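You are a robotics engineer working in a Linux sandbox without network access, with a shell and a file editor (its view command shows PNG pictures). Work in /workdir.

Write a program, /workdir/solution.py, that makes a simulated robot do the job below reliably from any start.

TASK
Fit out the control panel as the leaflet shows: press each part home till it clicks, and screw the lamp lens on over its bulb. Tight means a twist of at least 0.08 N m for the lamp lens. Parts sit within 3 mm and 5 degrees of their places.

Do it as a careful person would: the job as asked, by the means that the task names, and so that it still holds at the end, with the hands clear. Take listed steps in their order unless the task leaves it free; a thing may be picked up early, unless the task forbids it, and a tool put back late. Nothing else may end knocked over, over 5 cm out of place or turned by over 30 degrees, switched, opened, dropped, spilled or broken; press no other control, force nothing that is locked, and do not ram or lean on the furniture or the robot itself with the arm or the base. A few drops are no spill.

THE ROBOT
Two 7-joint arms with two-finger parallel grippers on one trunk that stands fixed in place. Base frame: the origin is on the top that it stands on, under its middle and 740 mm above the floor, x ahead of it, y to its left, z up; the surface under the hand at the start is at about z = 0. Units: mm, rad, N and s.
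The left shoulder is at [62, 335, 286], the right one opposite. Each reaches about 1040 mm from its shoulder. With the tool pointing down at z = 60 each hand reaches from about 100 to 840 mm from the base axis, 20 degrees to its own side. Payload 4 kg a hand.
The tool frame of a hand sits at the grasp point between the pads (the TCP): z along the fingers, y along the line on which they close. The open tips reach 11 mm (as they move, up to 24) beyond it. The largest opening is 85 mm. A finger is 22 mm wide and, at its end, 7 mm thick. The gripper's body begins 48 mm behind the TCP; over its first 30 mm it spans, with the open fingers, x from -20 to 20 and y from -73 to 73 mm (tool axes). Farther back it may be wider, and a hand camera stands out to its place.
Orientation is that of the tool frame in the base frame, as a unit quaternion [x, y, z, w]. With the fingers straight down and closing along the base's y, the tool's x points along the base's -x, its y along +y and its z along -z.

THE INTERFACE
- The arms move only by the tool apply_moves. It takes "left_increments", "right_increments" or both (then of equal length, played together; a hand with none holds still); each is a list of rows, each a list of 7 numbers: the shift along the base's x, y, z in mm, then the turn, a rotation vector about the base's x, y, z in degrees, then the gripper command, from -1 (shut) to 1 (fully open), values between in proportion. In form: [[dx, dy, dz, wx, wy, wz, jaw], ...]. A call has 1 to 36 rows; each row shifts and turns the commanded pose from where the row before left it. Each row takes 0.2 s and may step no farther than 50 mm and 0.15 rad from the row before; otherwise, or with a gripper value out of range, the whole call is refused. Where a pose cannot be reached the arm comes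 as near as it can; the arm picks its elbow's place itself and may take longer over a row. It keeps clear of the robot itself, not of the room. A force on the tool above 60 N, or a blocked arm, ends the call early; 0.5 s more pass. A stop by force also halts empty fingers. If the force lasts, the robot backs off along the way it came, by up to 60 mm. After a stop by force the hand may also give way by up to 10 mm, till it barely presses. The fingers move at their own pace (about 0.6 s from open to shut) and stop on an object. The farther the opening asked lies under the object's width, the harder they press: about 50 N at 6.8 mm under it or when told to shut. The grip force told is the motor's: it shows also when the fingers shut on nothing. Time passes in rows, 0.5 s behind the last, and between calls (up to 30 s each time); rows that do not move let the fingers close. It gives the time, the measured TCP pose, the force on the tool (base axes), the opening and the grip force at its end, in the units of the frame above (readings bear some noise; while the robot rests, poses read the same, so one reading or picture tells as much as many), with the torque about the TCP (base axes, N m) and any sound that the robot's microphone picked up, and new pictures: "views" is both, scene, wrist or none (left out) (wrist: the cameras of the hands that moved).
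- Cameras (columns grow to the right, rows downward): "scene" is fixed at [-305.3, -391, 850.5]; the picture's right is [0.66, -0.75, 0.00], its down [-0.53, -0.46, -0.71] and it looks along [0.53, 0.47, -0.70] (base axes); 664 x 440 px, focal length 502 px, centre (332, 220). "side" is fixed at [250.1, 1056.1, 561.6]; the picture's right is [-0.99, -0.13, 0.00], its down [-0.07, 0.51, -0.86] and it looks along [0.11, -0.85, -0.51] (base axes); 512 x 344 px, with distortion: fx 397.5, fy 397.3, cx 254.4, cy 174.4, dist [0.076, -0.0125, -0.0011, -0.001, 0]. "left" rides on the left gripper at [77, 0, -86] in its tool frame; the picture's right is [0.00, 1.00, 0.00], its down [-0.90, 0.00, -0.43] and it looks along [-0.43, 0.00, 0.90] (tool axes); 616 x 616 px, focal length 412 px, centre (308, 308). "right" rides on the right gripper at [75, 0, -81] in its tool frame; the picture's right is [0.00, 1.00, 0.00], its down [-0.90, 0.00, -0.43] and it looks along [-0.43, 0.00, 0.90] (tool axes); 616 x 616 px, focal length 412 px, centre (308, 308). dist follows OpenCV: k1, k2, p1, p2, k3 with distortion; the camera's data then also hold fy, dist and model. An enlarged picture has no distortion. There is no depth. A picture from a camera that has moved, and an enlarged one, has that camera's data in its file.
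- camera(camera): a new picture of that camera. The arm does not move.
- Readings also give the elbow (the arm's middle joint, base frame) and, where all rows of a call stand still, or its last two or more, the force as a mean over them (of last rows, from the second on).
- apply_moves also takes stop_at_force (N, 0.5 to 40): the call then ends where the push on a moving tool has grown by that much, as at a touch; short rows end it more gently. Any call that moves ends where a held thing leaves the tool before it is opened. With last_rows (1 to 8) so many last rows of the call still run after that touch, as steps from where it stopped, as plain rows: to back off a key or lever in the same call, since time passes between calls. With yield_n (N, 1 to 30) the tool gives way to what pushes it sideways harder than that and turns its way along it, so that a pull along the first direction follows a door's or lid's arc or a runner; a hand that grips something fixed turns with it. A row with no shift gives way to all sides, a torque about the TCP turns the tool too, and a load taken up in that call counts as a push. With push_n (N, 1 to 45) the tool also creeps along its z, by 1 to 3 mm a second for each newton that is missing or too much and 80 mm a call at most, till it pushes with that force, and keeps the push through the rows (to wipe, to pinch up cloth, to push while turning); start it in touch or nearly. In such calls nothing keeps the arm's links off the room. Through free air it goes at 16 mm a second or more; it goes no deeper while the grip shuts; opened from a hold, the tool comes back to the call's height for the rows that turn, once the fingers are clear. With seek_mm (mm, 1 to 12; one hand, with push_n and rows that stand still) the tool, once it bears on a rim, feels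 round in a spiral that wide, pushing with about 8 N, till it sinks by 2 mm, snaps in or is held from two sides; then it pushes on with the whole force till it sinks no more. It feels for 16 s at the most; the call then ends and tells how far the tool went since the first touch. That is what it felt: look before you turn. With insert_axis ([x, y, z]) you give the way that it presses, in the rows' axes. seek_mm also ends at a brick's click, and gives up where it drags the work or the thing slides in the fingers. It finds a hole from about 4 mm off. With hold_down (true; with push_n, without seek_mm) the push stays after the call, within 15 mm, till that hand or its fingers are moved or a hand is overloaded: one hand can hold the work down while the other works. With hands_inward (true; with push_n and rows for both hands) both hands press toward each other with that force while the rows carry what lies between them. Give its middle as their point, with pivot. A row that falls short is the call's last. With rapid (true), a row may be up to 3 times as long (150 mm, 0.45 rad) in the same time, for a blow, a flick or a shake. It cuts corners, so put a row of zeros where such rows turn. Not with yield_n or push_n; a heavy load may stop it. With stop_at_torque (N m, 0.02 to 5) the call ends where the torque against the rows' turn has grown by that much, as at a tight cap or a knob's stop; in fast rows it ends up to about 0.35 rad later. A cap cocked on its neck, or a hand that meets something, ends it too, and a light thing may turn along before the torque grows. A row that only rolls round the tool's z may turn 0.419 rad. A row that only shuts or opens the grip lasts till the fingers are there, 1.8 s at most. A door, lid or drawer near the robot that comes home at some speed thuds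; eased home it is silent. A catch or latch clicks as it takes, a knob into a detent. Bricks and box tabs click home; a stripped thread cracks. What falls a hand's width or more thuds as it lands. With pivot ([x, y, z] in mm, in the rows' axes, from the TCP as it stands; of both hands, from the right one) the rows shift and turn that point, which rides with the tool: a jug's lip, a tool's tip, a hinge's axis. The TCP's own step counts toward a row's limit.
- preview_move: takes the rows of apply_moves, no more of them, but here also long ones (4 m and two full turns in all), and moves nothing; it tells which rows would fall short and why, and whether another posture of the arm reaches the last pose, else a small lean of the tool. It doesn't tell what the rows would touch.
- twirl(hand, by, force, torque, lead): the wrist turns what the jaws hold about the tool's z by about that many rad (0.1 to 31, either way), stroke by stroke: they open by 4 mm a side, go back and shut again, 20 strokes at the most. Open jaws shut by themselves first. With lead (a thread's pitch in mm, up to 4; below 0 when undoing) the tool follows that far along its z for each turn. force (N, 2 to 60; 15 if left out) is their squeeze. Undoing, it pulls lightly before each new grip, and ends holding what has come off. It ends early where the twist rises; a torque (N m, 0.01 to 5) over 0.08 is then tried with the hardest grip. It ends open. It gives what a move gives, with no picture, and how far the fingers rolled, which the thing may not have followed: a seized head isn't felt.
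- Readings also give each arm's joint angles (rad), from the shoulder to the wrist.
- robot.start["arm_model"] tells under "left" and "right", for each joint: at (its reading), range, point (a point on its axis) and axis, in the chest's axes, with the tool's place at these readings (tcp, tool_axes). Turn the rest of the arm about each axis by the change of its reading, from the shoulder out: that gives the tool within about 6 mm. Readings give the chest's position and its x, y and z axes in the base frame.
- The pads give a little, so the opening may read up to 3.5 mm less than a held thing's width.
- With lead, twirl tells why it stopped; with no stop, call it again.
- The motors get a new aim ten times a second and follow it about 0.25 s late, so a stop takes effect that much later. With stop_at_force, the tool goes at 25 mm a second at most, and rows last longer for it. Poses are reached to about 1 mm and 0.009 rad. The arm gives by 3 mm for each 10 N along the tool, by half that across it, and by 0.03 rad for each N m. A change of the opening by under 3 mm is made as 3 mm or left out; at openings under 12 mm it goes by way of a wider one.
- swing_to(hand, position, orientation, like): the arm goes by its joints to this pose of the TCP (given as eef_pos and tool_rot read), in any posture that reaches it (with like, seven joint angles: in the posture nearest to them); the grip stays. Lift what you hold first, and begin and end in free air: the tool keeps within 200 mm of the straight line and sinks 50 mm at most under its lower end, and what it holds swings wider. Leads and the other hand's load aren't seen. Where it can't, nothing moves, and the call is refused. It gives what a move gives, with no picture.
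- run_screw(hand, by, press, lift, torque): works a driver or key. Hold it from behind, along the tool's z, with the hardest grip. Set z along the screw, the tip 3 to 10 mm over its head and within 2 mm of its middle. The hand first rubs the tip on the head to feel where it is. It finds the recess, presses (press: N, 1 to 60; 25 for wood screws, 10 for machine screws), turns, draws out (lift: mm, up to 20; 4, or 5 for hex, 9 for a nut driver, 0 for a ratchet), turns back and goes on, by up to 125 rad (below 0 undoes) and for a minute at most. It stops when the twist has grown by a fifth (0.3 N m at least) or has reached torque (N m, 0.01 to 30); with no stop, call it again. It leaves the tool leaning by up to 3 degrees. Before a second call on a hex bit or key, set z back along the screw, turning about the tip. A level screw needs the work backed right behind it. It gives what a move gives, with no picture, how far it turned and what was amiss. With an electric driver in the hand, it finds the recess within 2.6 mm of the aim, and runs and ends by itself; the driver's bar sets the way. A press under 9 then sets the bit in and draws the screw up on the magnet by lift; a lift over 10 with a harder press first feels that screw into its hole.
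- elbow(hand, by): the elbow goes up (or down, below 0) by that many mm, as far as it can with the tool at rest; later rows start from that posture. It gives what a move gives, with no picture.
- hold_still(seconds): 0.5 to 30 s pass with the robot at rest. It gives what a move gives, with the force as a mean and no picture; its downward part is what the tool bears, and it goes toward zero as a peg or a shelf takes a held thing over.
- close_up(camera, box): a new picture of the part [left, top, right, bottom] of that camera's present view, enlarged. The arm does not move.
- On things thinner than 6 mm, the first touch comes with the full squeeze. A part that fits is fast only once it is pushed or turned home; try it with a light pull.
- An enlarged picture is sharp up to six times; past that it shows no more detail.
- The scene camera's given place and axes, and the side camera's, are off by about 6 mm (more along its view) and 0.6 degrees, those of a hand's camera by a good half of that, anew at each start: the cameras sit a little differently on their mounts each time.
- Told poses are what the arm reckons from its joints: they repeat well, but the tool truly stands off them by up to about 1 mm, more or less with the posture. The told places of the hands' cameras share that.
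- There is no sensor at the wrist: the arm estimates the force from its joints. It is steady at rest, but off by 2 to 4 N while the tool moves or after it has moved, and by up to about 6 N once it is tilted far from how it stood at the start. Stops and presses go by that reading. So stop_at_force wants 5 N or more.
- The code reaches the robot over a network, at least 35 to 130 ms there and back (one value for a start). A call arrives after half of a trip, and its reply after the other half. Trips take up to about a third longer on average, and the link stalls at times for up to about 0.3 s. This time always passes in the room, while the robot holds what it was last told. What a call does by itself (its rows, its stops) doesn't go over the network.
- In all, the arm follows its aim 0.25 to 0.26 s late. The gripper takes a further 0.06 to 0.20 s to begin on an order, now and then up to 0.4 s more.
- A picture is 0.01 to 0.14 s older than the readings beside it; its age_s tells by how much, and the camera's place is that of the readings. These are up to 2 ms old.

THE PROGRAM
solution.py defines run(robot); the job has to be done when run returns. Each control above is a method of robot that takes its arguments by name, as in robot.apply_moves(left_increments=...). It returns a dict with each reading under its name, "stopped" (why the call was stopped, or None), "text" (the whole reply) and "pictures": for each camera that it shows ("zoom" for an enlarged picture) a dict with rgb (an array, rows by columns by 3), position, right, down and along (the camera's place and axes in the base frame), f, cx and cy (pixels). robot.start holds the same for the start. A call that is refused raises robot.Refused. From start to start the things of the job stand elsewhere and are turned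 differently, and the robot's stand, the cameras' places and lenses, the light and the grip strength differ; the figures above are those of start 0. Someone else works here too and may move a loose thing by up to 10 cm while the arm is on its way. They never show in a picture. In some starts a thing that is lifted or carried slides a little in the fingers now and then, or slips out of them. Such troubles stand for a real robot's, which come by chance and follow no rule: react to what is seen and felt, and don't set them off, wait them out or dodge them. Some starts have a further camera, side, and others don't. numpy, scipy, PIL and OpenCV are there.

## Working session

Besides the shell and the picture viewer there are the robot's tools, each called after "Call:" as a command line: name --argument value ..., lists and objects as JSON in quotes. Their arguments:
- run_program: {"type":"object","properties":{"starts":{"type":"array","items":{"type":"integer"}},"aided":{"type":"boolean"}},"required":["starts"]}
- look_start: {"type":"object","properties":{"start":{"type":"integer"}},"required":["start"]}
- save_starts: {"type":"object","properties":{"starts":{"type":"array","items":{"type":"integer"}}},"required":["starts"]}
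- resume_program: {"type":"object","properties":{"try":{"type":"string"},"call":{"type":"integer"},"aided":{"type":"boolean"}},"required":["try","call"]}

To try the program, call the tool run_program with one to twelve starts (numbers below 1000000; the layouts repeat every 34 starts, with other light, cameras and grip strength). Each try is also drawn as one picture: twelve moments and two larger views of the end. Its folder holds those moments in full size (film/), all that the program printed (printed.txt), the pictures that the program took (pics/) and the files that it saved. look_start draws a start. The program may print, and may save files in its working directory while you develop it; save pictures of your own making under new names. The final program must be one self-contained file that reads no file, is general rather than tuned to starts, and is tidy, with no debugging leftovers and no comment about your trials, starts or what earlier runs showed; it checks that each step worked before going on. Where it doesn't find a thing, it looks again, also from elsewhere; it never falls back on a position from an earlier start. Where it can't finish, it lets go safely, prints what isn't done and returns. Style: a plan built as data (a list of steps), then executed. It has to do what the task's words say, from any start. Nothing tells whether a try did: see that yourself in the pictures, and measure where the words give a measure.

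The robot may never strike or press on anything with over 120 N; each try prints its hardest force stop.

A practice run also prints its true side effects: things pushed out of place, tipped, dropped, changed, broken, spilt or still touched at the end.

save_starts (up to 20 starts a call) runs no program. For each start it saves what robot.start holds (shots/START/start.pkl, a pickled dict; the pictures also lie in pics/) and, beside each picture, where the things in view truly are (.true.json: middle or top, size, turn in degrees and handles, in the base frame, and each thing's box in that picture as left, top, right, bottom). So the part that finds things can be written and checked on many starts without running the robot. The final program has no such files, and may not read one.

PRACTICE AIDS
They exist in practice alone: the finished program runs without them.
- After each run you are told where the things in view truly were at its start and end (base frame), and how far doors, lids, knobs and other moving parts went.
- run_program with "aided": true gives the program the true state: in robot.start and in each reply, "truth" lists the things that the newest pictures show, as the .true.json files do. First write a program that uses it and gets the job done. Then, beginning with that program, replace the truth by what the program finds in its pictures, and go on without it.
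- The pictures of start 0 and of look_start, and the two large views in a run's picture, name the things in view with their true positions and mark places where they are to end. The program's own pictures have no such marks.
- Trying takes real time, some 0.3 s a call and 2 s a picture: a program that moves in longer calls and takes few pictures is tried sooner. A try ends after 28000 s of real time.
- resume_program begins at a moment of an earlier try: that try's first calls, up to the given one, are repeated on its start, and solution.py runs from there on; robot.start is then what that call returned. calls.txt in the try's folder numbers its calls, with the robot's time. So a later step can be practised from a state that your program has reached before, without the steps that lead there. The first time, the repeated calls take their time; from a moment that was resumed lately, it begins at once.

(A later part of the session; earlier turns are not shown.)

```bash
cd /workdir && wc -l src/*.py && cat mk.sh && cat tail.py
```

```text
   101 src/10_geometry.py
    93 src/20_shapes.py
    82 src/30_arm.py
    54 src/35_colours.py
   205 src/40_models.py
    94 src/45_grips.py
   334 src/50_vision.py
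   245 src/55_bench.py
   325 src/60_rig.py
   182 src/65_choices.py
   125 src/70_eyes.py
   322 src/80_work.py
    36 src/90_job.py
  2198 total
#!/bin/bash
# mk.sh [extra files]: build solution.py
cd /workdir; python3 - "$@" <<'P'
import glob,sys
open('solution.py','w').write('\n\n'.join(open(f).read().strip('\n')+'\n' for f in sorted(glob.glob('src/*.py'))+sys.argv[1:]))
P
python3 -m py_compile solution.py; wc -l solution.py


# ---- dev tail ----
import pickle, time, traceback, os, functools
np.set_printoptions(legacy="1.25", precision=2, suppress=True, linewidth=220)
LOGF = open('log.txt', 'w', buffering=1)
_print = print
def log(*a): _print(*a, file=LOGF)
def print(*a): _print(*a); log('!!!', *a)
_call = Rig.call
NCALL = [0]; TRUTH = {}; NV = [0]; WORK = []
NAME={'porcelain fuse':'fuse','link plug':'link plug','blue relay':'relay','brake timer':'timer','pilot bulb':'bulb','lamp lens':'lens','green button head':'green button','black button head':'black button','red button head':'red button'}
def call(self, control, **k):
    try: r = _call(self, control, **k)
    except Trouble as e:
        log('  REFUSED', control, k.get('hand'), np.array(k.get('like', 0)), str(e)[-80:]); raise
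    NCALL[0] += 1
    if control != 'hold_still' or r.get('heard'):
        h = k.get('hand') or ('left' if 'left_increments' in k else 'right')
        rows = np.array(k.get(h + '_increments', np.zeros((0, 7))))
        extra = {a: b for a, b in k.items() if 'increments' not in a and a not in ('hand', 'like', 'position', 'orientation', 'insert_axis')}
        want = ''
        if len(rows): want = f'd{rows[:, :3].sum(0).round(1)} n{len(rows)} jaw{(rows[-1, 6] + 1) * 42.6:.0f}'
        log(f"  [{NCALL[0]} {r['clock']:.0f}s] {control[:5]} {h} {want} {extra or ''} -> {self.tool(h)[:3, 3].round(1)} F{self.force(h).round(0)} w{self.width(h):.1f}/{r[h + '_finger_force']:.0f} {(r['stopped'] or '')[:110].replace('the force on the tool changed by as much as was asked', 'TOUCH')} {[(a, r[a]) for a in r if a not in self.robot.start and a != 'truth' and 'allow a turn' not in a and 'mean force' not in a and 'stopped' not in a] or ''}")
    checkpoint(self)
    return r
def checkpoint(rig):
    if WORK: pickle.dump((state_of(WORK[0].bench), rig.jaw, rig.exits, rig.barred), open(f'ck/{NCALL[0]}.pkl', 'wb'))
Rig.call = call
_look = Eyes.look
def look(self, hand, spot=None, radius=0.0):
    cu = self.rig.robot.close_up
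    class Spy:
        def __getattr__(s, n): return getattr(rob, n)
        def close_up(s, **k): r = cu(**k); TRUTH['now'] = r.get('truth') or []; return r
    rob = self.rig.robot; self.rig.robot = Spy()
    try: v = _look(self, hand, spot, radius)
    finally: self.rig.robot = rob
    NCALL[0] += 1; NV[0] += 1; v.number = NV[0]; v.truth = TRUTH['now']
    c = v.sharp
    pickle.dump(dict(rgb=cv2.imencode('.png', c.rgb)[1], told=v.told, f=c.f, centre=c.centre, hand=hand, distance=v.f / v.scale, robot=self.rig.own_blocks(), tools={h: self.rig.tool(h) for h in HANDS}, state=state_of(self.bench), spot=spot, truth=v.truth, call=NCALL[0]), open(f'v{NV[0]:03d}.pkl', 'wb'))
    log(f'  view {NV[0]} {hand} {None if spot is None else spot.round()}')
    return v
Eyes.look = look
def truth_of(part):
    c = apply(part.pose, (part.model.low + part.model.high) / 2)
    o = [t for t in TRUTH.get('now', []) if NAME.get(t['name']) == part.kind]
    if not o: return ''
    t = min(o, key=lambda t: np.linalg.norm(c - t['centre']))
    return f"TRUTH off {(c - t['centre']).round(1)} tilt {angle_between(part.pose[:3, 2], Z):.0f}/{t['tilt']}"
def state_of(b):
    return dict(panel=b.panel and b.panel.pose, mounts=b.mounts, casts=b.casts, furniture=[(f.kind, f.pose) for f in b.furniture], parts=[(p.kind, p.pose, p.seat, p.hand, p.grip) for p in b.parts], leads=b.leads)
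def overlay(view, items):
    im = view.sharp.rgb.copy()
    for model, T in items:
        p, _ = outline(model, T, view); uv = view.sharp.project(apply(T, p))[0]
        for q in uv: cv2.circle(im, (int(q[0] * 8), int(q[1] * 8)), 7, (255, 0, 255), -1, cv2.LINE_AA, 3)
    return im
LAST = {}
_trust = Bench.trust
def trust(model, T, share, views):
    t = _trust(model, T, share, views); LAST.update(trust=t, share=share, T=T, views=views, model=model); LAST.setdefault('all', []).append((t, share, model, T)); return t
Bench.trust = staticmethod(trust)
def wrap(name, cls=None):
    cls = cls or Work; f = getattr(cls, name)
    @functools.wraps(f)
    def g(self, part, *a, **k):
        old = part.pose; LAST.pop('trust', None); r = 'RAISED'
        if name in ('pick_up', 'pass_over', 'put_down', 'tamp'): log(f' > {name} {part.kind} {part.middle.round()} {part.hand}')
        try: r = f(self, part, *a, **k); return r
        finally:
            if name in ('inspect', 'inspect_held', 'sits') and 'trust' in LAST:
                vs = LAST['views']; T = LAST['T']
                log(f"  {name} {part.kind} v{[v.number for v in vs]} trust {LAST['trust']:.2f} share {LAST['share']:.2f} moved {(apply(T, part.model.middle) - apply(old, part.model.middle)).round(1)} turned {turn_between(old, tidied(part.kind, T, old)):.1f} {truth_of(part)} {'' if r is None else r if isinstance(r, str) else round(r, 1)}")
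                for v in vs: cv2.imwrite(f'o{v.number:03d}.jpg', overlay(v, [(part.model, T)])[..., ::-1])
            if name == 'grasp': log(f"  grasp {part.kind} {a[0]} w{a[1]['width']:.0f} merit {a[1]['merit']:.2f} fits {a[1]['fits']} slant {slant_of(self.rig.tool(a[0])):.0f} {r}")
            if name == 'aim' and not isinstance(r, str): log(f"  aim {part.kind} shift {(r[:3, 3] - a[0][:3, 3]).round(1)} tool {(r @ part.grip['pose'])[:3, 3].round(1)} slant {slant_of(part.grip['pose']):.0f}")
    setattr(cls, name, g)
for _n in ('inspect', 'inspect_held', 'sits', 'pick_up', 'pass_over', 'put_down', 'tamp', 'grasp', 'aim'): wrap(_n)
_fp = Bench.find_parts
def find_parts(self, views):
    old = list(self.parts); LAST['all'] = []; t0 = time.process_time(); _fp(self, views)
    tr = lambda p: max([e[0] for e in LAST['all'] if e[3] is p.pose] or [0])
    log(f'  find_parts v{views[0].number}-{views[-1].number} {time.process_time() - t0:.0f}s', '; '.join(f'{p.kind} {p.middle.round()} {tr(p):.2f}' for p in self.parts if p not in old), 'MISSING', [k for k in SEATS if self.missing(k)])
Bench.find_parts = find_parts
_lose = Bench.lose
def lose(self, part): log('  LOSE', part.kind, part.middle.round()); _lose(self, part)
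Bench.lose = lose
_carry = carry_out
def carry_out(work, step):
    log(f'===== {step.name} cpu {time.process_time():.0f} call {NCALL[0]}')
    try: return _carry(work, step)
    except Exception: log(traceback.format_exc()); raise
os.makedirs('ck', exist_ok=True)
RESUME = None
_init = Work.__init__
def init(w, robot):
    if RESUME:
        src, call = RESUME; now = robot.start; robot.start = pickle.load(open(f'/workdir/runs/{src}/start.pkl', 'rb'))
    pickle.dump(dict(robot.start), open('start.pkl', 'wb'))
    _init(w, robot); b = w.bench; WORK.append(w)
    if RESUME:
        c = call
        while not os.path.exists(f'/workdir/runs/{src}/ck/{c}.pkl'): c -= 1
        st, w.rig.jaw, w.rig.exits, w.rig.barred = pickle.load(open(f'/workdir/runs/{src}/ck/{c}.pkl', 'rb')); w.rig.reading = now; NCALL[0] = call
        b.panel = Thing('panel', b.panel_model, st['panel']); b.mounts = st['mounts']; b.casts = st['casts']; b.leads = st['leads']
        b.furniture = [Thing(k, Model(so, 500), t) for (k, t), so in zip(st['furniture'], (leaflet_solids(), holder_solids(140), holder_solids(124)))]
        for k, T, seat, hand, grip in st['parts']:
            p = Thing(k, b.models[k], T); p.seat, p.hand, p.grip = seat, hand, grip; b.parts.append(p)
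            if hand: w.rig.loads[hand] = p
Work.__init__ = init
_plan = plan
def plan():
    steps = _plan()
    if RESUME:
        b = WORK[0].bench; done = {(p.kind, p.seat) for p in b.parts}
        steps = [s for s in steps[1:] if s.arguments[:2] not in done]
    return steps
```

```bash
cd /workdir && cat src/60_rig.py
```

```text
HANDS = ("left", "right")
OTHER = {"left": "right", "right": "left"}
SIDE = {"left": 1, "right": -1}
DOWN = np.diag([-1.0, 1.0, -1.0])
ARM_MARGIN = 18.0
TRAVEL_MARGIN = 22.0
ARM_GAP = 35.0
LOW_AIR = block((350, 0, 0), (1600, 2800, 90))


class Trouble(Exception):
    """A step did not go as planned."""


class Cramped(Trouble):
    """The fingers have no room to take a part."""


class Refusal(Trouble):
    """The robot would not make a call."""


def between(start, end, step=40.0, twist=0.13):
    """Evenly spaced poses along a straight move, without its start."""
    way = end[:3, 3] - start[:3, 3]
    spin = Rotation.from_matrix(end[:3, :3] @ start[:3, :3].T).as_rotvec()
    count = max(1, math.ceil(max(np.linalg.norm(way) / step, np.linalg.norm(spin) / twist)))
    return [pose(Rotation.from_rotvec(spin * k / count).as_matrix() @ start[:3, :3], start[:3, 3] + way * k / count)
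            for k in range(1, count + 1)]


def alike(A, B, mm, degrees):
    return np.linalg.norm(A[:3, 3] - B[:3, 3]) < mm and turn_between(A, B) < degrees


class Rig:
    """The robot's readings, and moves that keep clear of the room and of the other arm."""

    def __init__(self, robot, room):
        self.robot, self.room, self.reading = robot, room, robot.start
        chest = pose(np.array(robot.start["chest axes"]).T, robot.start["chest position"])
        self.arms = {hand: Arm(robot.start["arm_model"][hand], chest) for hand in HANDS}
        self.columns = np.array([rod(arm.shoulder * [1, 1, 0], arm.shoulder * [1, 1, 0.7], 56) for arm in self.arms.values()]
                                + [block(arm.shoulder - 15 * Z, (116, 124, 150), 56) for arm in self.arms.values()])
        self.jaw = {hand: OPEN for hand in HANDS}
        self.loads, self.exits, self.barred, self.clicks = {}, {}, [], 0

    def call(self, control, **arguments):
        try:
            self.reading = getattr(self.robot, control)(**arguments)
        except self.robot.Refused as refusal:
            raise Refusal(f"{control} was refused: {refusal}") from None
        self.clicks += any(sound in str(self.reading.get("heard")) for sound in ("snap", "click"))
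        for hand, part in self.loads.items():
            part.pose = self.tool(hand) @ inverse(part.grip["pose"])
        return self.reading

    def holds(self, hand):
        """Whether the fingers still stand on the part that they took."""
        return hand in self.loads and self.width(hand) > max(0.6 * self.loads[hand].grip["width"], self.loads[hand].grip["width"] - 9)

    def check_loads(self):
        for hand, part in self.loads.items():
            if not self.holds(hand):
                raise Trouble(f"the {part.kind} has left the {hand} hand")

    def tool(self, hand):
        return pose(Rotation.from_quat(self.reading[hand + "_tool_rot"]).as_matrix(), self.reading[hand + "_eef_pos"])

    def joints(self, hand):
        return np.array(self.reading[hand + "_joint angles"])

    def width(self, hand):
        return float(self.reading[hand + "_grip_width"])

    def force(self, hand):
        return np.array(self.reading[hand + "_force"])

    def links(self, hand, q):
        """Upper arm, forearm and wrist as blocks, and the tool poses, for a batch of postures."""
        points, _, tool = self.arms[hand].forward(q)
        shoulder, elbow, wrist, flange = (points[:, k] for k in (1, 3, 5, 6))
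        upper = shoulder + 0.35 * (elbow - shoulder)
        return np.stack([rod(upper, elbow, 58), rod(elbow, wrist, 50), rod(wrist, flange + 30 * unit(wrist - flange), 47)], 1), tool

    def hand_blocks(self, hand):
        load = [placed(inverse(part.grip["pose"]), part.model.blocks) for holder, part in self.loads.items() if holder == hand]
        return np.vstack([gripper_blocks(np.clip(self.width(hand), 0, OPEN))] + load)

    def body(self, hand, q):
        links, tool = self.links(hand, q)
        return np.concatenate([links, placed(tool, self.hand_blocks(hand))], 1)

    def own_blocks(self):
        """The whole robot as it stands, without what it holds."""
        return np.vstack([TRUNK, self.columns] + [self.links(hand, self.joints(hand))[0][0] for hand in HANDS]
                         + [placed(self.tool(hand), gripper_blocks(np.clip(self.width(hand), 0, OPEN))) for hand in HANDS])

    def fixed(self, hand=None):
        """What stands in a hand's way; without a hand, everything but the arms."""
        blocks = [self.room(), TRUNK, self.columns]
        if hand:
            blocks.append(self.body(OTHER[hand], self.joints(OTHER[hand]))[0])
        return np.vstack(blocks)

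    def link_room(self, hand, q, fixed):
        links, tool = self.links(hand, q)
        folded = pair_gaps(links[:, 0], rod(tool[:, :3, 3], tool[:, :3, 3] - 130 * tool[:, :3, 2], 65))
        return np.minimum(clearance(links, fixed, ARM_MARGIN + 1), folded)

    def follow(self, hand, q, chain, fixed, slack=0.09):
        """The postures in which straight moves through the chain can be made from its first pose."""
        arm, first, poses = self.arms[hand], q, [chain[0]]
        for end in chain[1:]:
            poses += between(poses[-1], end, 25.0, 0.2)
        for k, target in enumerate(poses):
            if not len(q):
                break
            q, good = arm.settle(q, target, 2 if k else 0)
            good &= (arm.slack(q) > slack) & (self.link_room(hand, q, fixed) > ARM_MARGIN)
            q, first = q[good], first[good]
        return first

    def effort(self, hand, q, start=None):
        """The cost of swinging to these postures, with tight joints and a low elbow charged."""
        arm = self.arms[hand]
        change = np.abs(q - (self.joints(hand) if start is None else start))
        elbow = arm.forward(q)[0][:, 3]
        return (change.max(1) + 0.15 * change.sum(1) + 5 * np.maximum(0.35 - arm.slack(q), 0)
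                + 0.15 * (np.abs(q[:, 2]) + np.abs(q[:, 4]))
                + np.maximum(480 - elbow[:, 2], 0) / 100 + np.maximum(-40 - elbow[:, 0], 0) / 100)

    def posture_for(self, hand, chain, fixed, start=None):
        """The cheapest posture for a chain of straight moves with its cost, or None."""
        if any(hand == other and alike(chain[-1], tool, 15, 12) for other, tool in self.barred):
            return None
        q = self.follow(hand, self.arms[hand].postures(chain[0], 0.12), chain, fixed)
        if not len(q):
            return None
        cost = self.effort(hand, q, start)
        return cost.min(), q[cost.argmin()]

    def path_clear(self, hand, path, fixed):
        """Whether a path keeps its margin; near ends that lie closer than that, a little less."""
        body = self.body(hand, path)
        room = np.minimum(clearance(body, np.vstack([fixed, LOW_AIR]), TRAVEL_MARGIN + 1), self.link_room(hand, path, fixed[:0]) + 5)
        run = np.r_[0, np.cumsum(np.linalg.norm(np.diff(body[..., :3], axis=0), axis=2).max(1))]
        need = np.minimum(room[0] - 1.5 + 0.08 * run, room[-1] - 1.5 + 0.08 * (run[-1] - run))
        return bool((room >= np.minimum(need, TRAVEL_MARGIN)).all()) and room[-1] > 0

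    @staticmethod
    def swing_path(start, end):
        return np.linspace(start, end, 2 + int(np.abs(end - start).max() / 0.04))

    def toll(self, hand, start, end, fixed):
        """What a swing costs beyond its length: a part should be carried low, and nothing may be in the way."""
        path = self.swing_path(start, end)
        if not self.path_clear(hand, path, fixed):
            return np.inf
        return (hand in self.loads) * max(self.arms[hand].forward(path)[2][:, 2, 3].max() - 280, 0) / 60

    def route(self, hand, goal, fixed):
        """Postures that lead to the goal by clear swings, or None."""
        arm, start = self.arms[hand], self.joints(hand)
        if self.toll(hand, start, goal, fixed) == 0:
            return [goal]
        share = np.r_[np.zeros(4), np.ones(4), RANDOM.uniform(0, 1, 200)][:, None]
        stops = start + share * (goal - start)
        stops[8:] += RANDOM.normal(0, 0.45, (200, 7))
        tools = arm.forward(stops)[2]
        places = tools[:, :3, 3]
        places[8::2] = places[0] + share[8::2] * (places[4] - places[0]) + RANDOM.normal(0, 50, (100, 3))
        places[8:, 2] = np.maximum(places[8:, 2], np.tile([170, 250], 100))
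        places[:8] += np.tile([[0, 0, 70], [0, 0, 150], [70, 0, 100], [-70, 0, 100]], (2, 1))
        stops, good = arm.settle(stops, tools, 8)
        stops = stops[good & (arm.slack(stops) > 0.12)]
        if len(stops):
            stops = stops[clearance(self.body(hand, stops), fixed, 40) > TRAVEL_MARGIN + 5][:80]
        nodes = np.vstack([start, goal, stops])
        cost, checked, best = np.abs(nodes[:, None] - nodes).max(2) + 0.3, set(), None
        for _ in range(300):
            length, before = dijkstra(cost, indices=0, return_predecessors=True)
            if not np.isfinite(length[1]) or best and best[0] < length[1] + 0.5:
                break
            chain = [1]
            while chain[0]:
                chain.insert(0, before[chain[0]])
            for a, b in zip(chain, chain[1:]):
                if (a, b) not in checked:
                    checked.add((a, b))
                    cost[a, b] += self.toll(hand, nodes[a], nodes[b], fixed)
                if np.isinf(cost[a, b]):
                    break
            else:
                total = cost[chain[:-1], chain[1:]].sum()
                best = (total, chain) if not best or total < best[0] else best
        return best and list(nodes[best[1][1:]])

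    def swing(self, hand, goal):
        """Swing by the joints, in pieces that stay near a straight line."""
        start = self.joints(hand)
        tools = self.arms[hand].forward(self.swing_path(start, goal))[2]
        places = tools[:, :3, 3]
        stray = np.linalg.norm(places - np.linspace(places[0], places[-1], len(places)), axis=1).max()
        if stray < 150 and places[:, 2].min() > min(places[0, 2], places[-1, 2]) - 30:
            try:
                self.call("swing_to", hand=hand, position=places[-1].tolist(), like=goal.tolist(),
                          orientation=Rotation.from_matrix(tools[-1, :3, :3]).as_quat().tolist())
                return self.arrived(hand, tools[-1])
            except Refusal:
                if np.abs(goal - start).max() < 0.5:
                    return self.glide(hand, tools[-1])
        self.swing(hand, (start + goal) / 2)
        return self.swing(hand, goal)

    def arrived(self, hand, target):
        self.check_loads()
        if self.reading["stopped"] or not alike(self.tool(hand), target, 6, 3):
            raise Trouble(f"the {hand} hand didn't get to {np.round(target[:3, 3])}: {self.reading['stopped'] or 'out of reach'}")

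    def straight_posture(self, hand, chain, fixed):
        """The posture in which a straight move to the chain's first pose would end, if all goes well."""
        arm, path = self.arms[hand], [self.joints(hand)]
        for target in between(self.tool(hand), chain[0], 20.0, 0.1):
            q, good = arm.settle(path[-1], target, 2)
            if not good[0] or arm.slack(q[0]) < min(0.12, arm.slack(path[0])) or np.abs(q[0] - path[-1]).max() > 0.22:
                return None
            path.append(q[0])
        end = path[-1][None]
        if len(self.follow(hand, end, chain, fixed)) and self.path_clear(hand, np.array(path), fixed):
            return end
        return None

    def travel(self, hand, chain, gap):
        """Go to the chain's first pose, if there is a way and the chain keeps this gap from the other arm."""
        fixed, other = self.fixed(hand), self.body(OTHER[hand], self.joints(OTHER[hand]))[0]
        best = self.posture_for(hand, chain, fixed)
        poses = np.array(chain[:1] + between(chain[0], chain[-1], 20.0))
        if not best or clearance(placed(poses, self.hand_blocks(hand)), other, ARM_GAP + 1).min() < gap:
            return False
        end = self.straight_posture(hand, chain, fixed)
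        if end is not None and self.effort(hand, end, end[0])[0] < self.effort(hand, best[1][None], best[1])[0] + 0.6:
            self.glide(hand, chain[0])
            return True
        stops = self.route(hand, best[1], fixed)
        for stop in stops or []:
            self.swing(hand, stop)
        return bool(stops)

    def visit(self, hand, chain, meeting=False):
        """Go to the chain's first pose in a posture that allows straight moves through the rest. The other
        hand makes way, unless the two are to meet."""
        for attempt in range(1 if meeting else 3):
            if attempt:
                self.park(OTHER[hand], chain, attempt - 1)
            if self.travel(hand, chain, -np.inf if meeting else ARM_GAP):
                return
        self.barred.append((hand, chain[-1]))
        raise Trouble(f"the {hand} hand finds no way to {np.round(chain[0][:3, 3])}")

    def park(self, hand, chain=(), attempt=0):
        """Put a hand aside, away from the other one and from where that one has to go."""
        fixed, busy = self.fixed(), [self.body(OTHER[hand], self.joints(OTHER[hand]))[0]]
        need = self.posture_for(OTHER[hand], chain, fixed) if len(chain) else None
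        if need:
            busy += [self.body(OTHER[hand], need[1])[0], placed(np.array(chain), self.hand_blocks(OTHER[hand])).reshape(-1, 16)]
        places = ((330, 560, 340), (130, 720, 380), (420, 380, 420), (-120, 640, 420))
        options = []
        for rank, (x, y, z) in enumerate(places):
            for yaw in range(0, 360, 90):
                target = pose(turn(Z, yaw) @ DOWN, (x, SIDE[hand] * y, z))
                best = self.posture_for(hand, [target], fixed)
                if best:
                    room = clearance(self.body(hand, best[1]), np.vstack(busy), 150)[0]
                    options.append((best[0] + rank * (0.5 - attempt) - room / 25, target))
        return any(self.travel(hand, [target], ARM_GAP) for _, target in sorted(options, key=lambda option: option[0])[:4])

    def rows(self, hand, poses):
        rows, last = [], self.tool(hand)
        for target in poses:
            spin = Rotation.from_matrix(target[:3, :3] @ last[:3, :3].T).as_rotvec(degrees=True)
            jaw = np.clip(self.jaw[hand] / 42.6 - 1, -1, 1) if self.jaw[hand] < OPEN else 1.0
            rows.append([*map(float, target[:3, 3] - last[:3, 3]), *map(float, spin), float(jaw)])
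            last = target
        return rows

    def play(self, hand, poses, **options):
        self.call("apply_moves", **{hand + "_increments": self.rows(hand, poses)}, **options)
        self.check_loads()

    def glide(self, hand, target):
        poses = between(self.tool(hand), target)
        for k in range(0, len(poses), 36):
            self.play(hand, poses[k:k + 36])
            if not self.reading["stopped"] and not alike(self.tool(hand), poses[k:k + 36][-1], 6, 3):
                self.barred.append((hand, target))
            self.arrived(hand, poses[k:k + 36][-1])

    def feel(self, hand, target, force, step=5.0):
        """Move slowly till the hand is there or touches something; gives the distance that is left."""
        self.play(hand, between(self.tool(hand), target, step)[-36:], stop_at_force=force)
        return np.linalg.norm(self.tool(hand)[:3, 3] - target[:3, 3])

    def mind_exit(self, hand, outer, inner):
        """Note the straight way out, from an inner pose to an outer one, of a tight place that the hand enters."""
        way = unit(outer[:3, 3] - inner[:3, 3])
        self.exits[hand] = way, way @ outer[:3, 3]

    def withdraw(self, hand):
        if hand in self.exits:
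            (way, level), tool = self.exits[hand], self.tool(hand)
            self.glide(hand, shift(*way * (level - way @ tool[:3, 3])) @ tool)
            del self.exits[hand]

    def set_jaw(self, hand, opening):
        opening = float(np.clip(opening, 0, OPEN))
        if abs(opening - self.jaw[hand]) > 0.5:
            self.jaw[hand] = opening
            self.play(hand, [self.tool(hand)])
        return self.width(hand)

    def twirl(self, hand, by, **options):
        reading = self.call("twirl", hand=hand, by=by, force=15, **options)
        self.jaw[hand] = self.width(hand)
        return reading
```

```bash
cd /workdir && cat src/80_work.py src/90_job.py
```

```text
PUSHES = (20, 32, 45)
LENS_PITCH, LENS_TURNS, LENS_TORQUE = 1.5, 3, 0.14


class Work:
    """Picks parts up, passes them from hand to hand and fits them."""

    def __init__(self, robot):
        self.bench = Bench()
        self.rig = Rig(robot, self.bench.room)
        self.eyes = Eyes(self.rig, self.bench)

    def survey(self):
        self.eyes.survey()
        self.eyes.search(SEATS)

    def choices(self, part, seat=None, without=()):
        return Choices(self.rig, self.bench, part, seat, without)

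    def note_grip(self, part):
        part.grip["pose"] = inverse(part.pose) @ self.rig.tool(part.hand)

    def grasp(self, part, hand, grip, outer):
        """Come in from the outer pose to a grip on the part, and close the fingers on it."""
        rig, tool = self.rig, part.pose @ grip["pose"]
        rig.mind_exit(hand, outer, tool)
        if rig.feel(hand, tool, 9) > 3:
            rig.barred.append((hand, tool))
            raise Trouble(f"the {hand} hand met something on its way to the {part.kind}")
        if not -4.5 < rig.set_jaw(hand, 0) - grip["width"] < 2.5:
            rig.barred.append((hand, tool))
            raise Trouble(f"the {hand} hand closed to {rig.width(hand):.0f} mm, not on the {part.kind} as planned")
        rig.loads.pop(part.hand, None)
        part.hand, part.grip, rig.loads[hand] = hand, grip.copy(), part
        part.grip["pose"] = grip["pose"] @ nudge(step_of(inverse(tool) @ rig.tool(hand)) * [1, 0, 1, 0, 1, 0])

    def release(self, part):
        hand, part.hand = part.hand, None
        del self.rig.loads[hand]
        self.rig.set_jaw(hand, part.grip["width"] + 10)
        return hand

    def inspect(self, part, views):
        """Measure a part that lies about; where the views leave doubt, look from other sides too."""
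        bench = self.bench
        while True:
            bench.prepare(views[-3:], [part])
            T, share = pinpoint(part.model, part.pose, views[-3:])
            trust = bench.trust(part.model, T, share, views[-3:])
            if trust > 0.9 and share > 0.6 or trust < 0.35 or len(views) > 2 or not (view := self.eyes.study(part, views)):
                break
            views.append(view)
        if trust < 0.6:
            bench.refuted.append((part.kind, part.middle))
            bench.lose(part)
            raise Trouble(f"the {part.kind} isn't where it was")
        if part.model.upright and T[2, 2] > 0.985:
            T = centred(part.model, HERE[None, :3, :3], apply(T, part.model.middle))[0]
        part.pose = tidied(part.kind, T)

    def inspect_held(self, part, views):
        """Measure where a part sits between the fingers."""
        axes, model = self.rig.tool(part.hand)[:3, :3], part.model
        for view in views:
            view.open_light = False
        self.bench.prepare(views, [part])
        T, share = track(model, part.pose, views, axes, spread_of((1.5, 0.7, 1.5), (1.5, 2.5, 1.5)))
        if part.kind == "timer":
            T, share = flipped(model, T, views)
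        if share < 0.6:
            slid = [track(model, part.pose, views, axes, spread_of((mm, 0.7, mm), (1.5, 2 * mm, 1.5))) for mm in (4, 8)]
            T, share = max([(T, share + 0.08)] + slid, key=lambda found: found[1])
        if self.bench.trust(model, T, share, views) < 0.45:
            raise Trouble(f"the {part.kind} can't be made out in the hand")
        part.pose = tidied(part.kind, T, part.pose)
        self.note_grip(part)

    def pick_up(self, part, seat=None):
        """Look at a part from close by and take it."""
        rig, views, hand = self.rig, [], None
        for _ in range(5):
            choices = self.choices(part, seat)
            choice = choices.pick(hand)
            if choice:
                looked, (hand, grip, _) = hand, choice
                chain = pick_chain(part.pose @ grip["pose"])
                if hand == looked and alike(chain[0], rig.tool(hand), 40, 25):
                    rig.visit(hand, chain)
                    rig.set_jaw(hand, grip["width"] + 2 * widest_spare(grip, part.pose, choices.obstacles))
                    self.grasp(part, hand, grip, chain[0])
                    return rig.withdraw(hand)
                rig.set_jaw(hand, max(PEEP, grip["width"] + 16))
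                rig.visit(hand, chain)
                view = self.eyes.look(hand, part.middle, part.model.radius + 30)
            elif len(views) > 1 or not (view := self.eyes.study(part, views)):
                break
            views.append(view)
            self.inspect(part, views)
        raise Cramped(f"the fingers find no room at the {part.kind}")

    def pass_over(self, part, seat):
        """The other hand takes the part by its top; gives whether there was a way."""
        rig, giver, taker, like = self.rig, part.hand, OTHER[part.hand], None
        for _ in range(4):
            choices = self.choices(part, seat)
            if not (taking := choices.takeover(taker, part.grip, like)):
                break
            grip, width = taking[1], part.grip["width"]
            if like is not None and turn_between(grip["pose"], like) < 25:
                outer = backed(part.pose @ grip["pose"], STAND_OFF)
                rig.set_jaw(taker, grip["width"] + 9)
                rig.glide(taker, outer)
                self.grasp(part, taker, grip, outer)
                del rig.exits[taker]
                rig.mind_exit(giver, backed(rig.tool(giver), 70), rig.tool(giver))
                rig.set_jaw(giver, width + 9)
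                rig.withdraw(giver)
                return True
            if (meeting := choices.meeting(giver, grip)) is None:
                break
            rig.visit(giver, [meeting, backed(meeting, 70)])
            rig.set_jaw(taker, max(PEEP, grip["width"] + 30))
            rig.visit(taker, [backed(part.pose @ grip["pose"], STAND_OFF + 15), part.pose @ grip["pose"]], meeting=True)
            self.inspect_held(part, [self.eyes.look(hand, part.middle, part.model.radius + 15) for hand in (giver, taker)])
            like = inverse(part.pose) @ rig.tool(taker)
        return False

    def put_down(self, part):
        """Lay the part on a free spot of the bench."""
        rig, hand = self.rig, part.hand
        tool = self.choices(part).resting()
        if tool is None:
            raise Trouble(f"there is no room to lay the {part.kind} down")
        chain = pick_chain(tool)
        rig.visit(hand, chain)
        rig.mind_exit(hand, *chain)
        rig.feel(hand, backed(tool, 10), 8)
        if rig.feel(hand, raised(tool, -1.5), 6, 2) > 9:
            rig.barred.append((hand, tool))
            raise Trouble(f"something lies where the {part.kind} was to go")
        rig.withdraw(self.release(part))

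    def aim(self, part, home):
        """Measure the part in the hand and its seat in one view; gives the part's pose when it is home."""
        bench = self.bench
        view = self.eyes.look(part.hand, (part.middle + home[:3, 3]) / 2, 62)
        self.inspect_held(part, [view])
        bench.prepare([view])
        panel, _ = fit(bench.panel_model, bench.panel.pose, [view], (2.5, 1.5, 1, 0.6), spread_of(1.0, 0.2), home)
        return tidied(part.kind, panel @ inverse(bench.panel.pose) @ home, part.pose)

    def offer(self, part, seat):
        """Carry the part to its seat and lower it till it bears; gives its pose at home, or None if the grip won't do."""
        rig, hand, lead = self.rig, part.hand, LEAD_IN[part.kind]
        for attempt in range(4):
            home = self.choices(part, seat).seating(hand, part.grip) if part.grip["fits"] else None
            if home is None:
                return None
            chain = seat_chain(part.kind, home @ part.grip["pose"])
            rig.visit(hand, chain)
            rig.mind_exit(hand, *chain)
            rig.glide(hand, raised(chain[1], lead + 12))
            home = self.aim(part, home)
            tool = home @ part.grip["pose"]
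            if alike(tool, chain[1], 5, 5):
                rig.glide(hand, raised(tool, lead + 4))
                rig.feel(hand, raised(tool, -3), 10, 2)
                if attempt and rig.tool(hand)[2, 3] - tool[2, 3] > lead - 1.5:
                    rig.play(hand, [rig.tool(hand)], push_n=15, seek_mm=3, insert_axis=[0, 0, -1])
                if rig.tool(hand)[2, 3] - tool[2, 3] < (8 if part.kind == "lens" else lead - 1.5):
                    return home
            rig.withdraw(hand)
        self.bench.leads.append(seat[:3, 3])
        raise Trouble(f"the {part.kind} won't go into its seat")

    def push(self, hand, clicks):
        """Push down ever harder; gives whether there has been a click since that count."""
        rig = self.rig
        for force in PUSHES:
            if rig.clicks == clicks:
                rig.play(hand, [rig.tool(hand)] * 8, push_n=force, insert_axis=[0, 0, -1])
        return rig.clicks > clicks

    def tamp(self, part, clicks):
        """Press on the top of a part with the tips of shut fingers."""
        rig = self.rig
        for slant, hand in itertools.product((0, 15, 30), HANDS):
            grip = np.zeros((), GRIP)
            grip["pose"] = backed(pose(turn(Y, slant) @ DOWN, Z * part.model.high[2]), tip_reach(0))
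            if (home := self.choices(part, part.pose).seating(hand, grip, ROUND)) is not None:
                chain = seat_chain(part.kind, home @ grip["pose"])
                rig.visit(hand, chain)
                rig.set_jaw(hand, 0)
                rig.mind_exit(hand, *chain)
                rig.glide(hand, raised(chain[1], LEAD_IN[part.kind] + 8))
                rig.feel(hand, raised(chain[1], -3), 10, 2)
                if not self.push(hand, clicks):
                    rig.play(hand, between(rig.tool(hand), raised(rig.tool(hand), -16), 2))
                rig.withdraw(hand)
                return hand
        raise Trouble(f"no hand can press on the {part.kind}")

    def sits(self, part, hand):
        """Look whether the part is in its seat; gives by how much it stands proud."""
        bench, home = self.bench, part.pose
        self.rig.set_jaw(hand, max(PEEP, self.rig.width(hand)))
        view = self.eyes.look(hand, part.middle, 62)
        bench.prepare([view])
        panel, _ = fit(bench.panel_model, bench.panel.pose, [view], (2.5, 1.5, 1, 0.6), spread_of(1.0, 0.2), home)
        home = panel @ inverse(bench.panel.pose) @ home
        bench.prepare([view], [part])
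        T, share = track(part.model, home, [view], home[:3, :3], spread_of((0.4, 0.4, 3), 1))
        miss = step_of(inverse(home) @ tidied(part.kind, T, home))
        if bench.trust(part.model, T, share, [view]) < 0.4 or np.linalg.norm(miss[:2]) > 3 or np.linalg.norm(miss[3:]) > 0.09:
            raise Trouble(f"the {part.kind} doesn't sit in its seat")
        return miss[2]

    def press_home(self, part, home, clicks):
        """Press an offered part till it clicks: in the grip first, then with the fingertips."""
        rig, hand = self.rig, part.hand
        clicked = self.push(hand, clicks)
        self.release(part)
        part.pose = home
        rig.withdraw(hand)
        proud = self.sits(part, hand)
        if not clicked:
            proud = self.sits(part, self.tamp(part, clicks))
        if rig.clicks == clicks and proud > 1:
            raise Trouble(f"the {part.kind} won't click home")

    def screw_home(self, part, home, _):
        """Turn an offered lens down its thread till it is tight."""
        rig, hand, tool = self.rig, part.hand, self.rig.tool(part.hand)
        upright = pose(frame(-Z, tool[:3, 1]), np.r_[home[:2, 3], tool[2, 3]])
        if alike(tool, upright, 2, 3):
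            del rig.loads[hand]
            part.hand = None
        else:
            self.release(part)
            rig.glide(hand, upright)
        part.pose, rolled = home, 0.0
        while rolled < 2.2 * LENS_TURNS * math.tau:
            twirl = rig.twirl(hand, 12, torque=LENS_TORQUE, lead=LENS_PITCH)
            rolled += max(twirl["fingers rolled"], 1)
            if twirl["stopped"]:
                break
        tight = "twist" in (twirl["stopped"] or "")
        if tight and rolled < 0.5 * LENS_TURNS * math.tau:
            rig.twirl(hand, -rolled - 3, lead=-LENS_PITCH)
            tight = False
        rig.set_jaw(hand, part.grip["width"] + 12)
        rig.withdraw(hand)
        if not tight or self.sits(part, hand) > 2.5:
            raise Trouble("the lens didn't come tight on its thread")

    def free(self, part, seat=None):
        """Pick a part up; where a loose neighbour leaves the fingers no room, lay that aside first."""
        try:
            return self.pick_up(part, seat)
        except Cramped:
            for other in self.bench.loose():
                near = other is not part and np.linalg.norm(other.middle - part.middle) < 110
                if near and self.choices(part, seat, [other]).pick() and self.choices(other).pick():
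                    self.pick_up(other)
                    self.put_down(other)
                    return self.pick_up(part, seat)
            raise

    def next_part(self, kind):
        """The loose part of a kind that is best fitted next."""
        bench = self.bench
        if bench.leads or not bench.loose(kind):
            self.eyes.search([kind] if bench.missing(kind) else SEATS)
        if not bench.loose(kind):
            bench.refuted.clear()
            raise Trouble(f"no {kind} is to be seen")
        return min(bench.loose(kind), key=lambda part: (not part.hand, part.failures, not bench.in_panel(part)))

    def fit_part(self, kind, number, fasten):
        """Bring a part of this kind to one of its seats and fasten it there."""
        bench = self.bench
        for part in list(self.rig.loads.values()):
            if part.kind != kind:
                self.put_down(part)
        part, seat = self.next_part(kind), bench.seat(kind, number)
        for other in bench.loose():
            if other is not part and not part.hand and bench.in_panel(other) and other.failures < 2:
                other.failures += 1
                self.free(other)
                self.put_down(other)
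                other.failures = 0
        part.failures += 1
        for _ in range(6):
            if not part.hand:
                self.free(part, seat)
            clicks = self.rig.clicks
            if (home := self.offer(part, seat)) is not None:
                fasten(self, part, home, clicks)
                part.seat = number
                return
            if not self.pass_over(part, seat):
                self.put_down(part)
        raise Trouble(f"no grip brings the {kind} to its seat")

    def recover(self):
        """After a mishap: let things come to rest, see what the hands still hold, and get them into free air."""
        rig = self.rig
        rig.call("hold_still", seconds=2)
        for hand in HANDS:
            if hand in rig.loads and not rig.holds(hand):
                self.bench.lose(rig.loads.pop(hand))
            if hand not in rig.loads and 3 < rig.width(hand) > rig.jaw[hand] + 2:
                rig.set_jaw(hand, rig.width(hand) + 8)
        for hand in HANDS:
            rig.withdraw(hand)

    def retire(self):
        """Lay down whatever is still held, and take both hands away."""
        for part in list(self.rig.loads.values()):
            self.put_down(part)
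        for hand in HANDS:
            self.rig.park(hand)
ATTEMPTS = 8
Step = collections.namedtuple("Step", "name action arguments")


def plan():
    """The job as a list of steps, in the leaflet's order."""
    steps = [Step("survey the bench", Work.survey, ())]
    for kind, seats in SEATS.items():
        verb, fasten = ("screw on", Work.screw_home) if kind == "lens" else ("press in", Work.press_home)
        steps += [Step(f"{verb} {kind} {number + 1} of {len(seats)}", Work.fit_part, (kind, number, fasten))
                  for number in range(len(seats))]
    return steps + [Step("take the hands clear", Work.retire, ())]


def carry_out(work, step):
    """Try a step till it works; gives None then, and otherwise the last reason why it didn't."""
    reason = None
    work.rig.barred.clear()
    for _ in range(ATTEMPTS):
        try:
            if reason:
                work.recover()
            step.action(work, *step.arguments)
            return None
        except Trouble as trouble:
            reason = str(trouble)
            print(f"{step.name}: {reason}")
    with contextlib.suppress(Trouble):
        work.recover()
    return reason


def run(robot):
    work, steps = Work(robot), plan()
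    undone = [f"{step.name} ({reason})" for step in steps if (reason := carry_out(work, step))]
    print("Not done: " + "; ".join(undone) if undone else "The panel is fitted out.")
```

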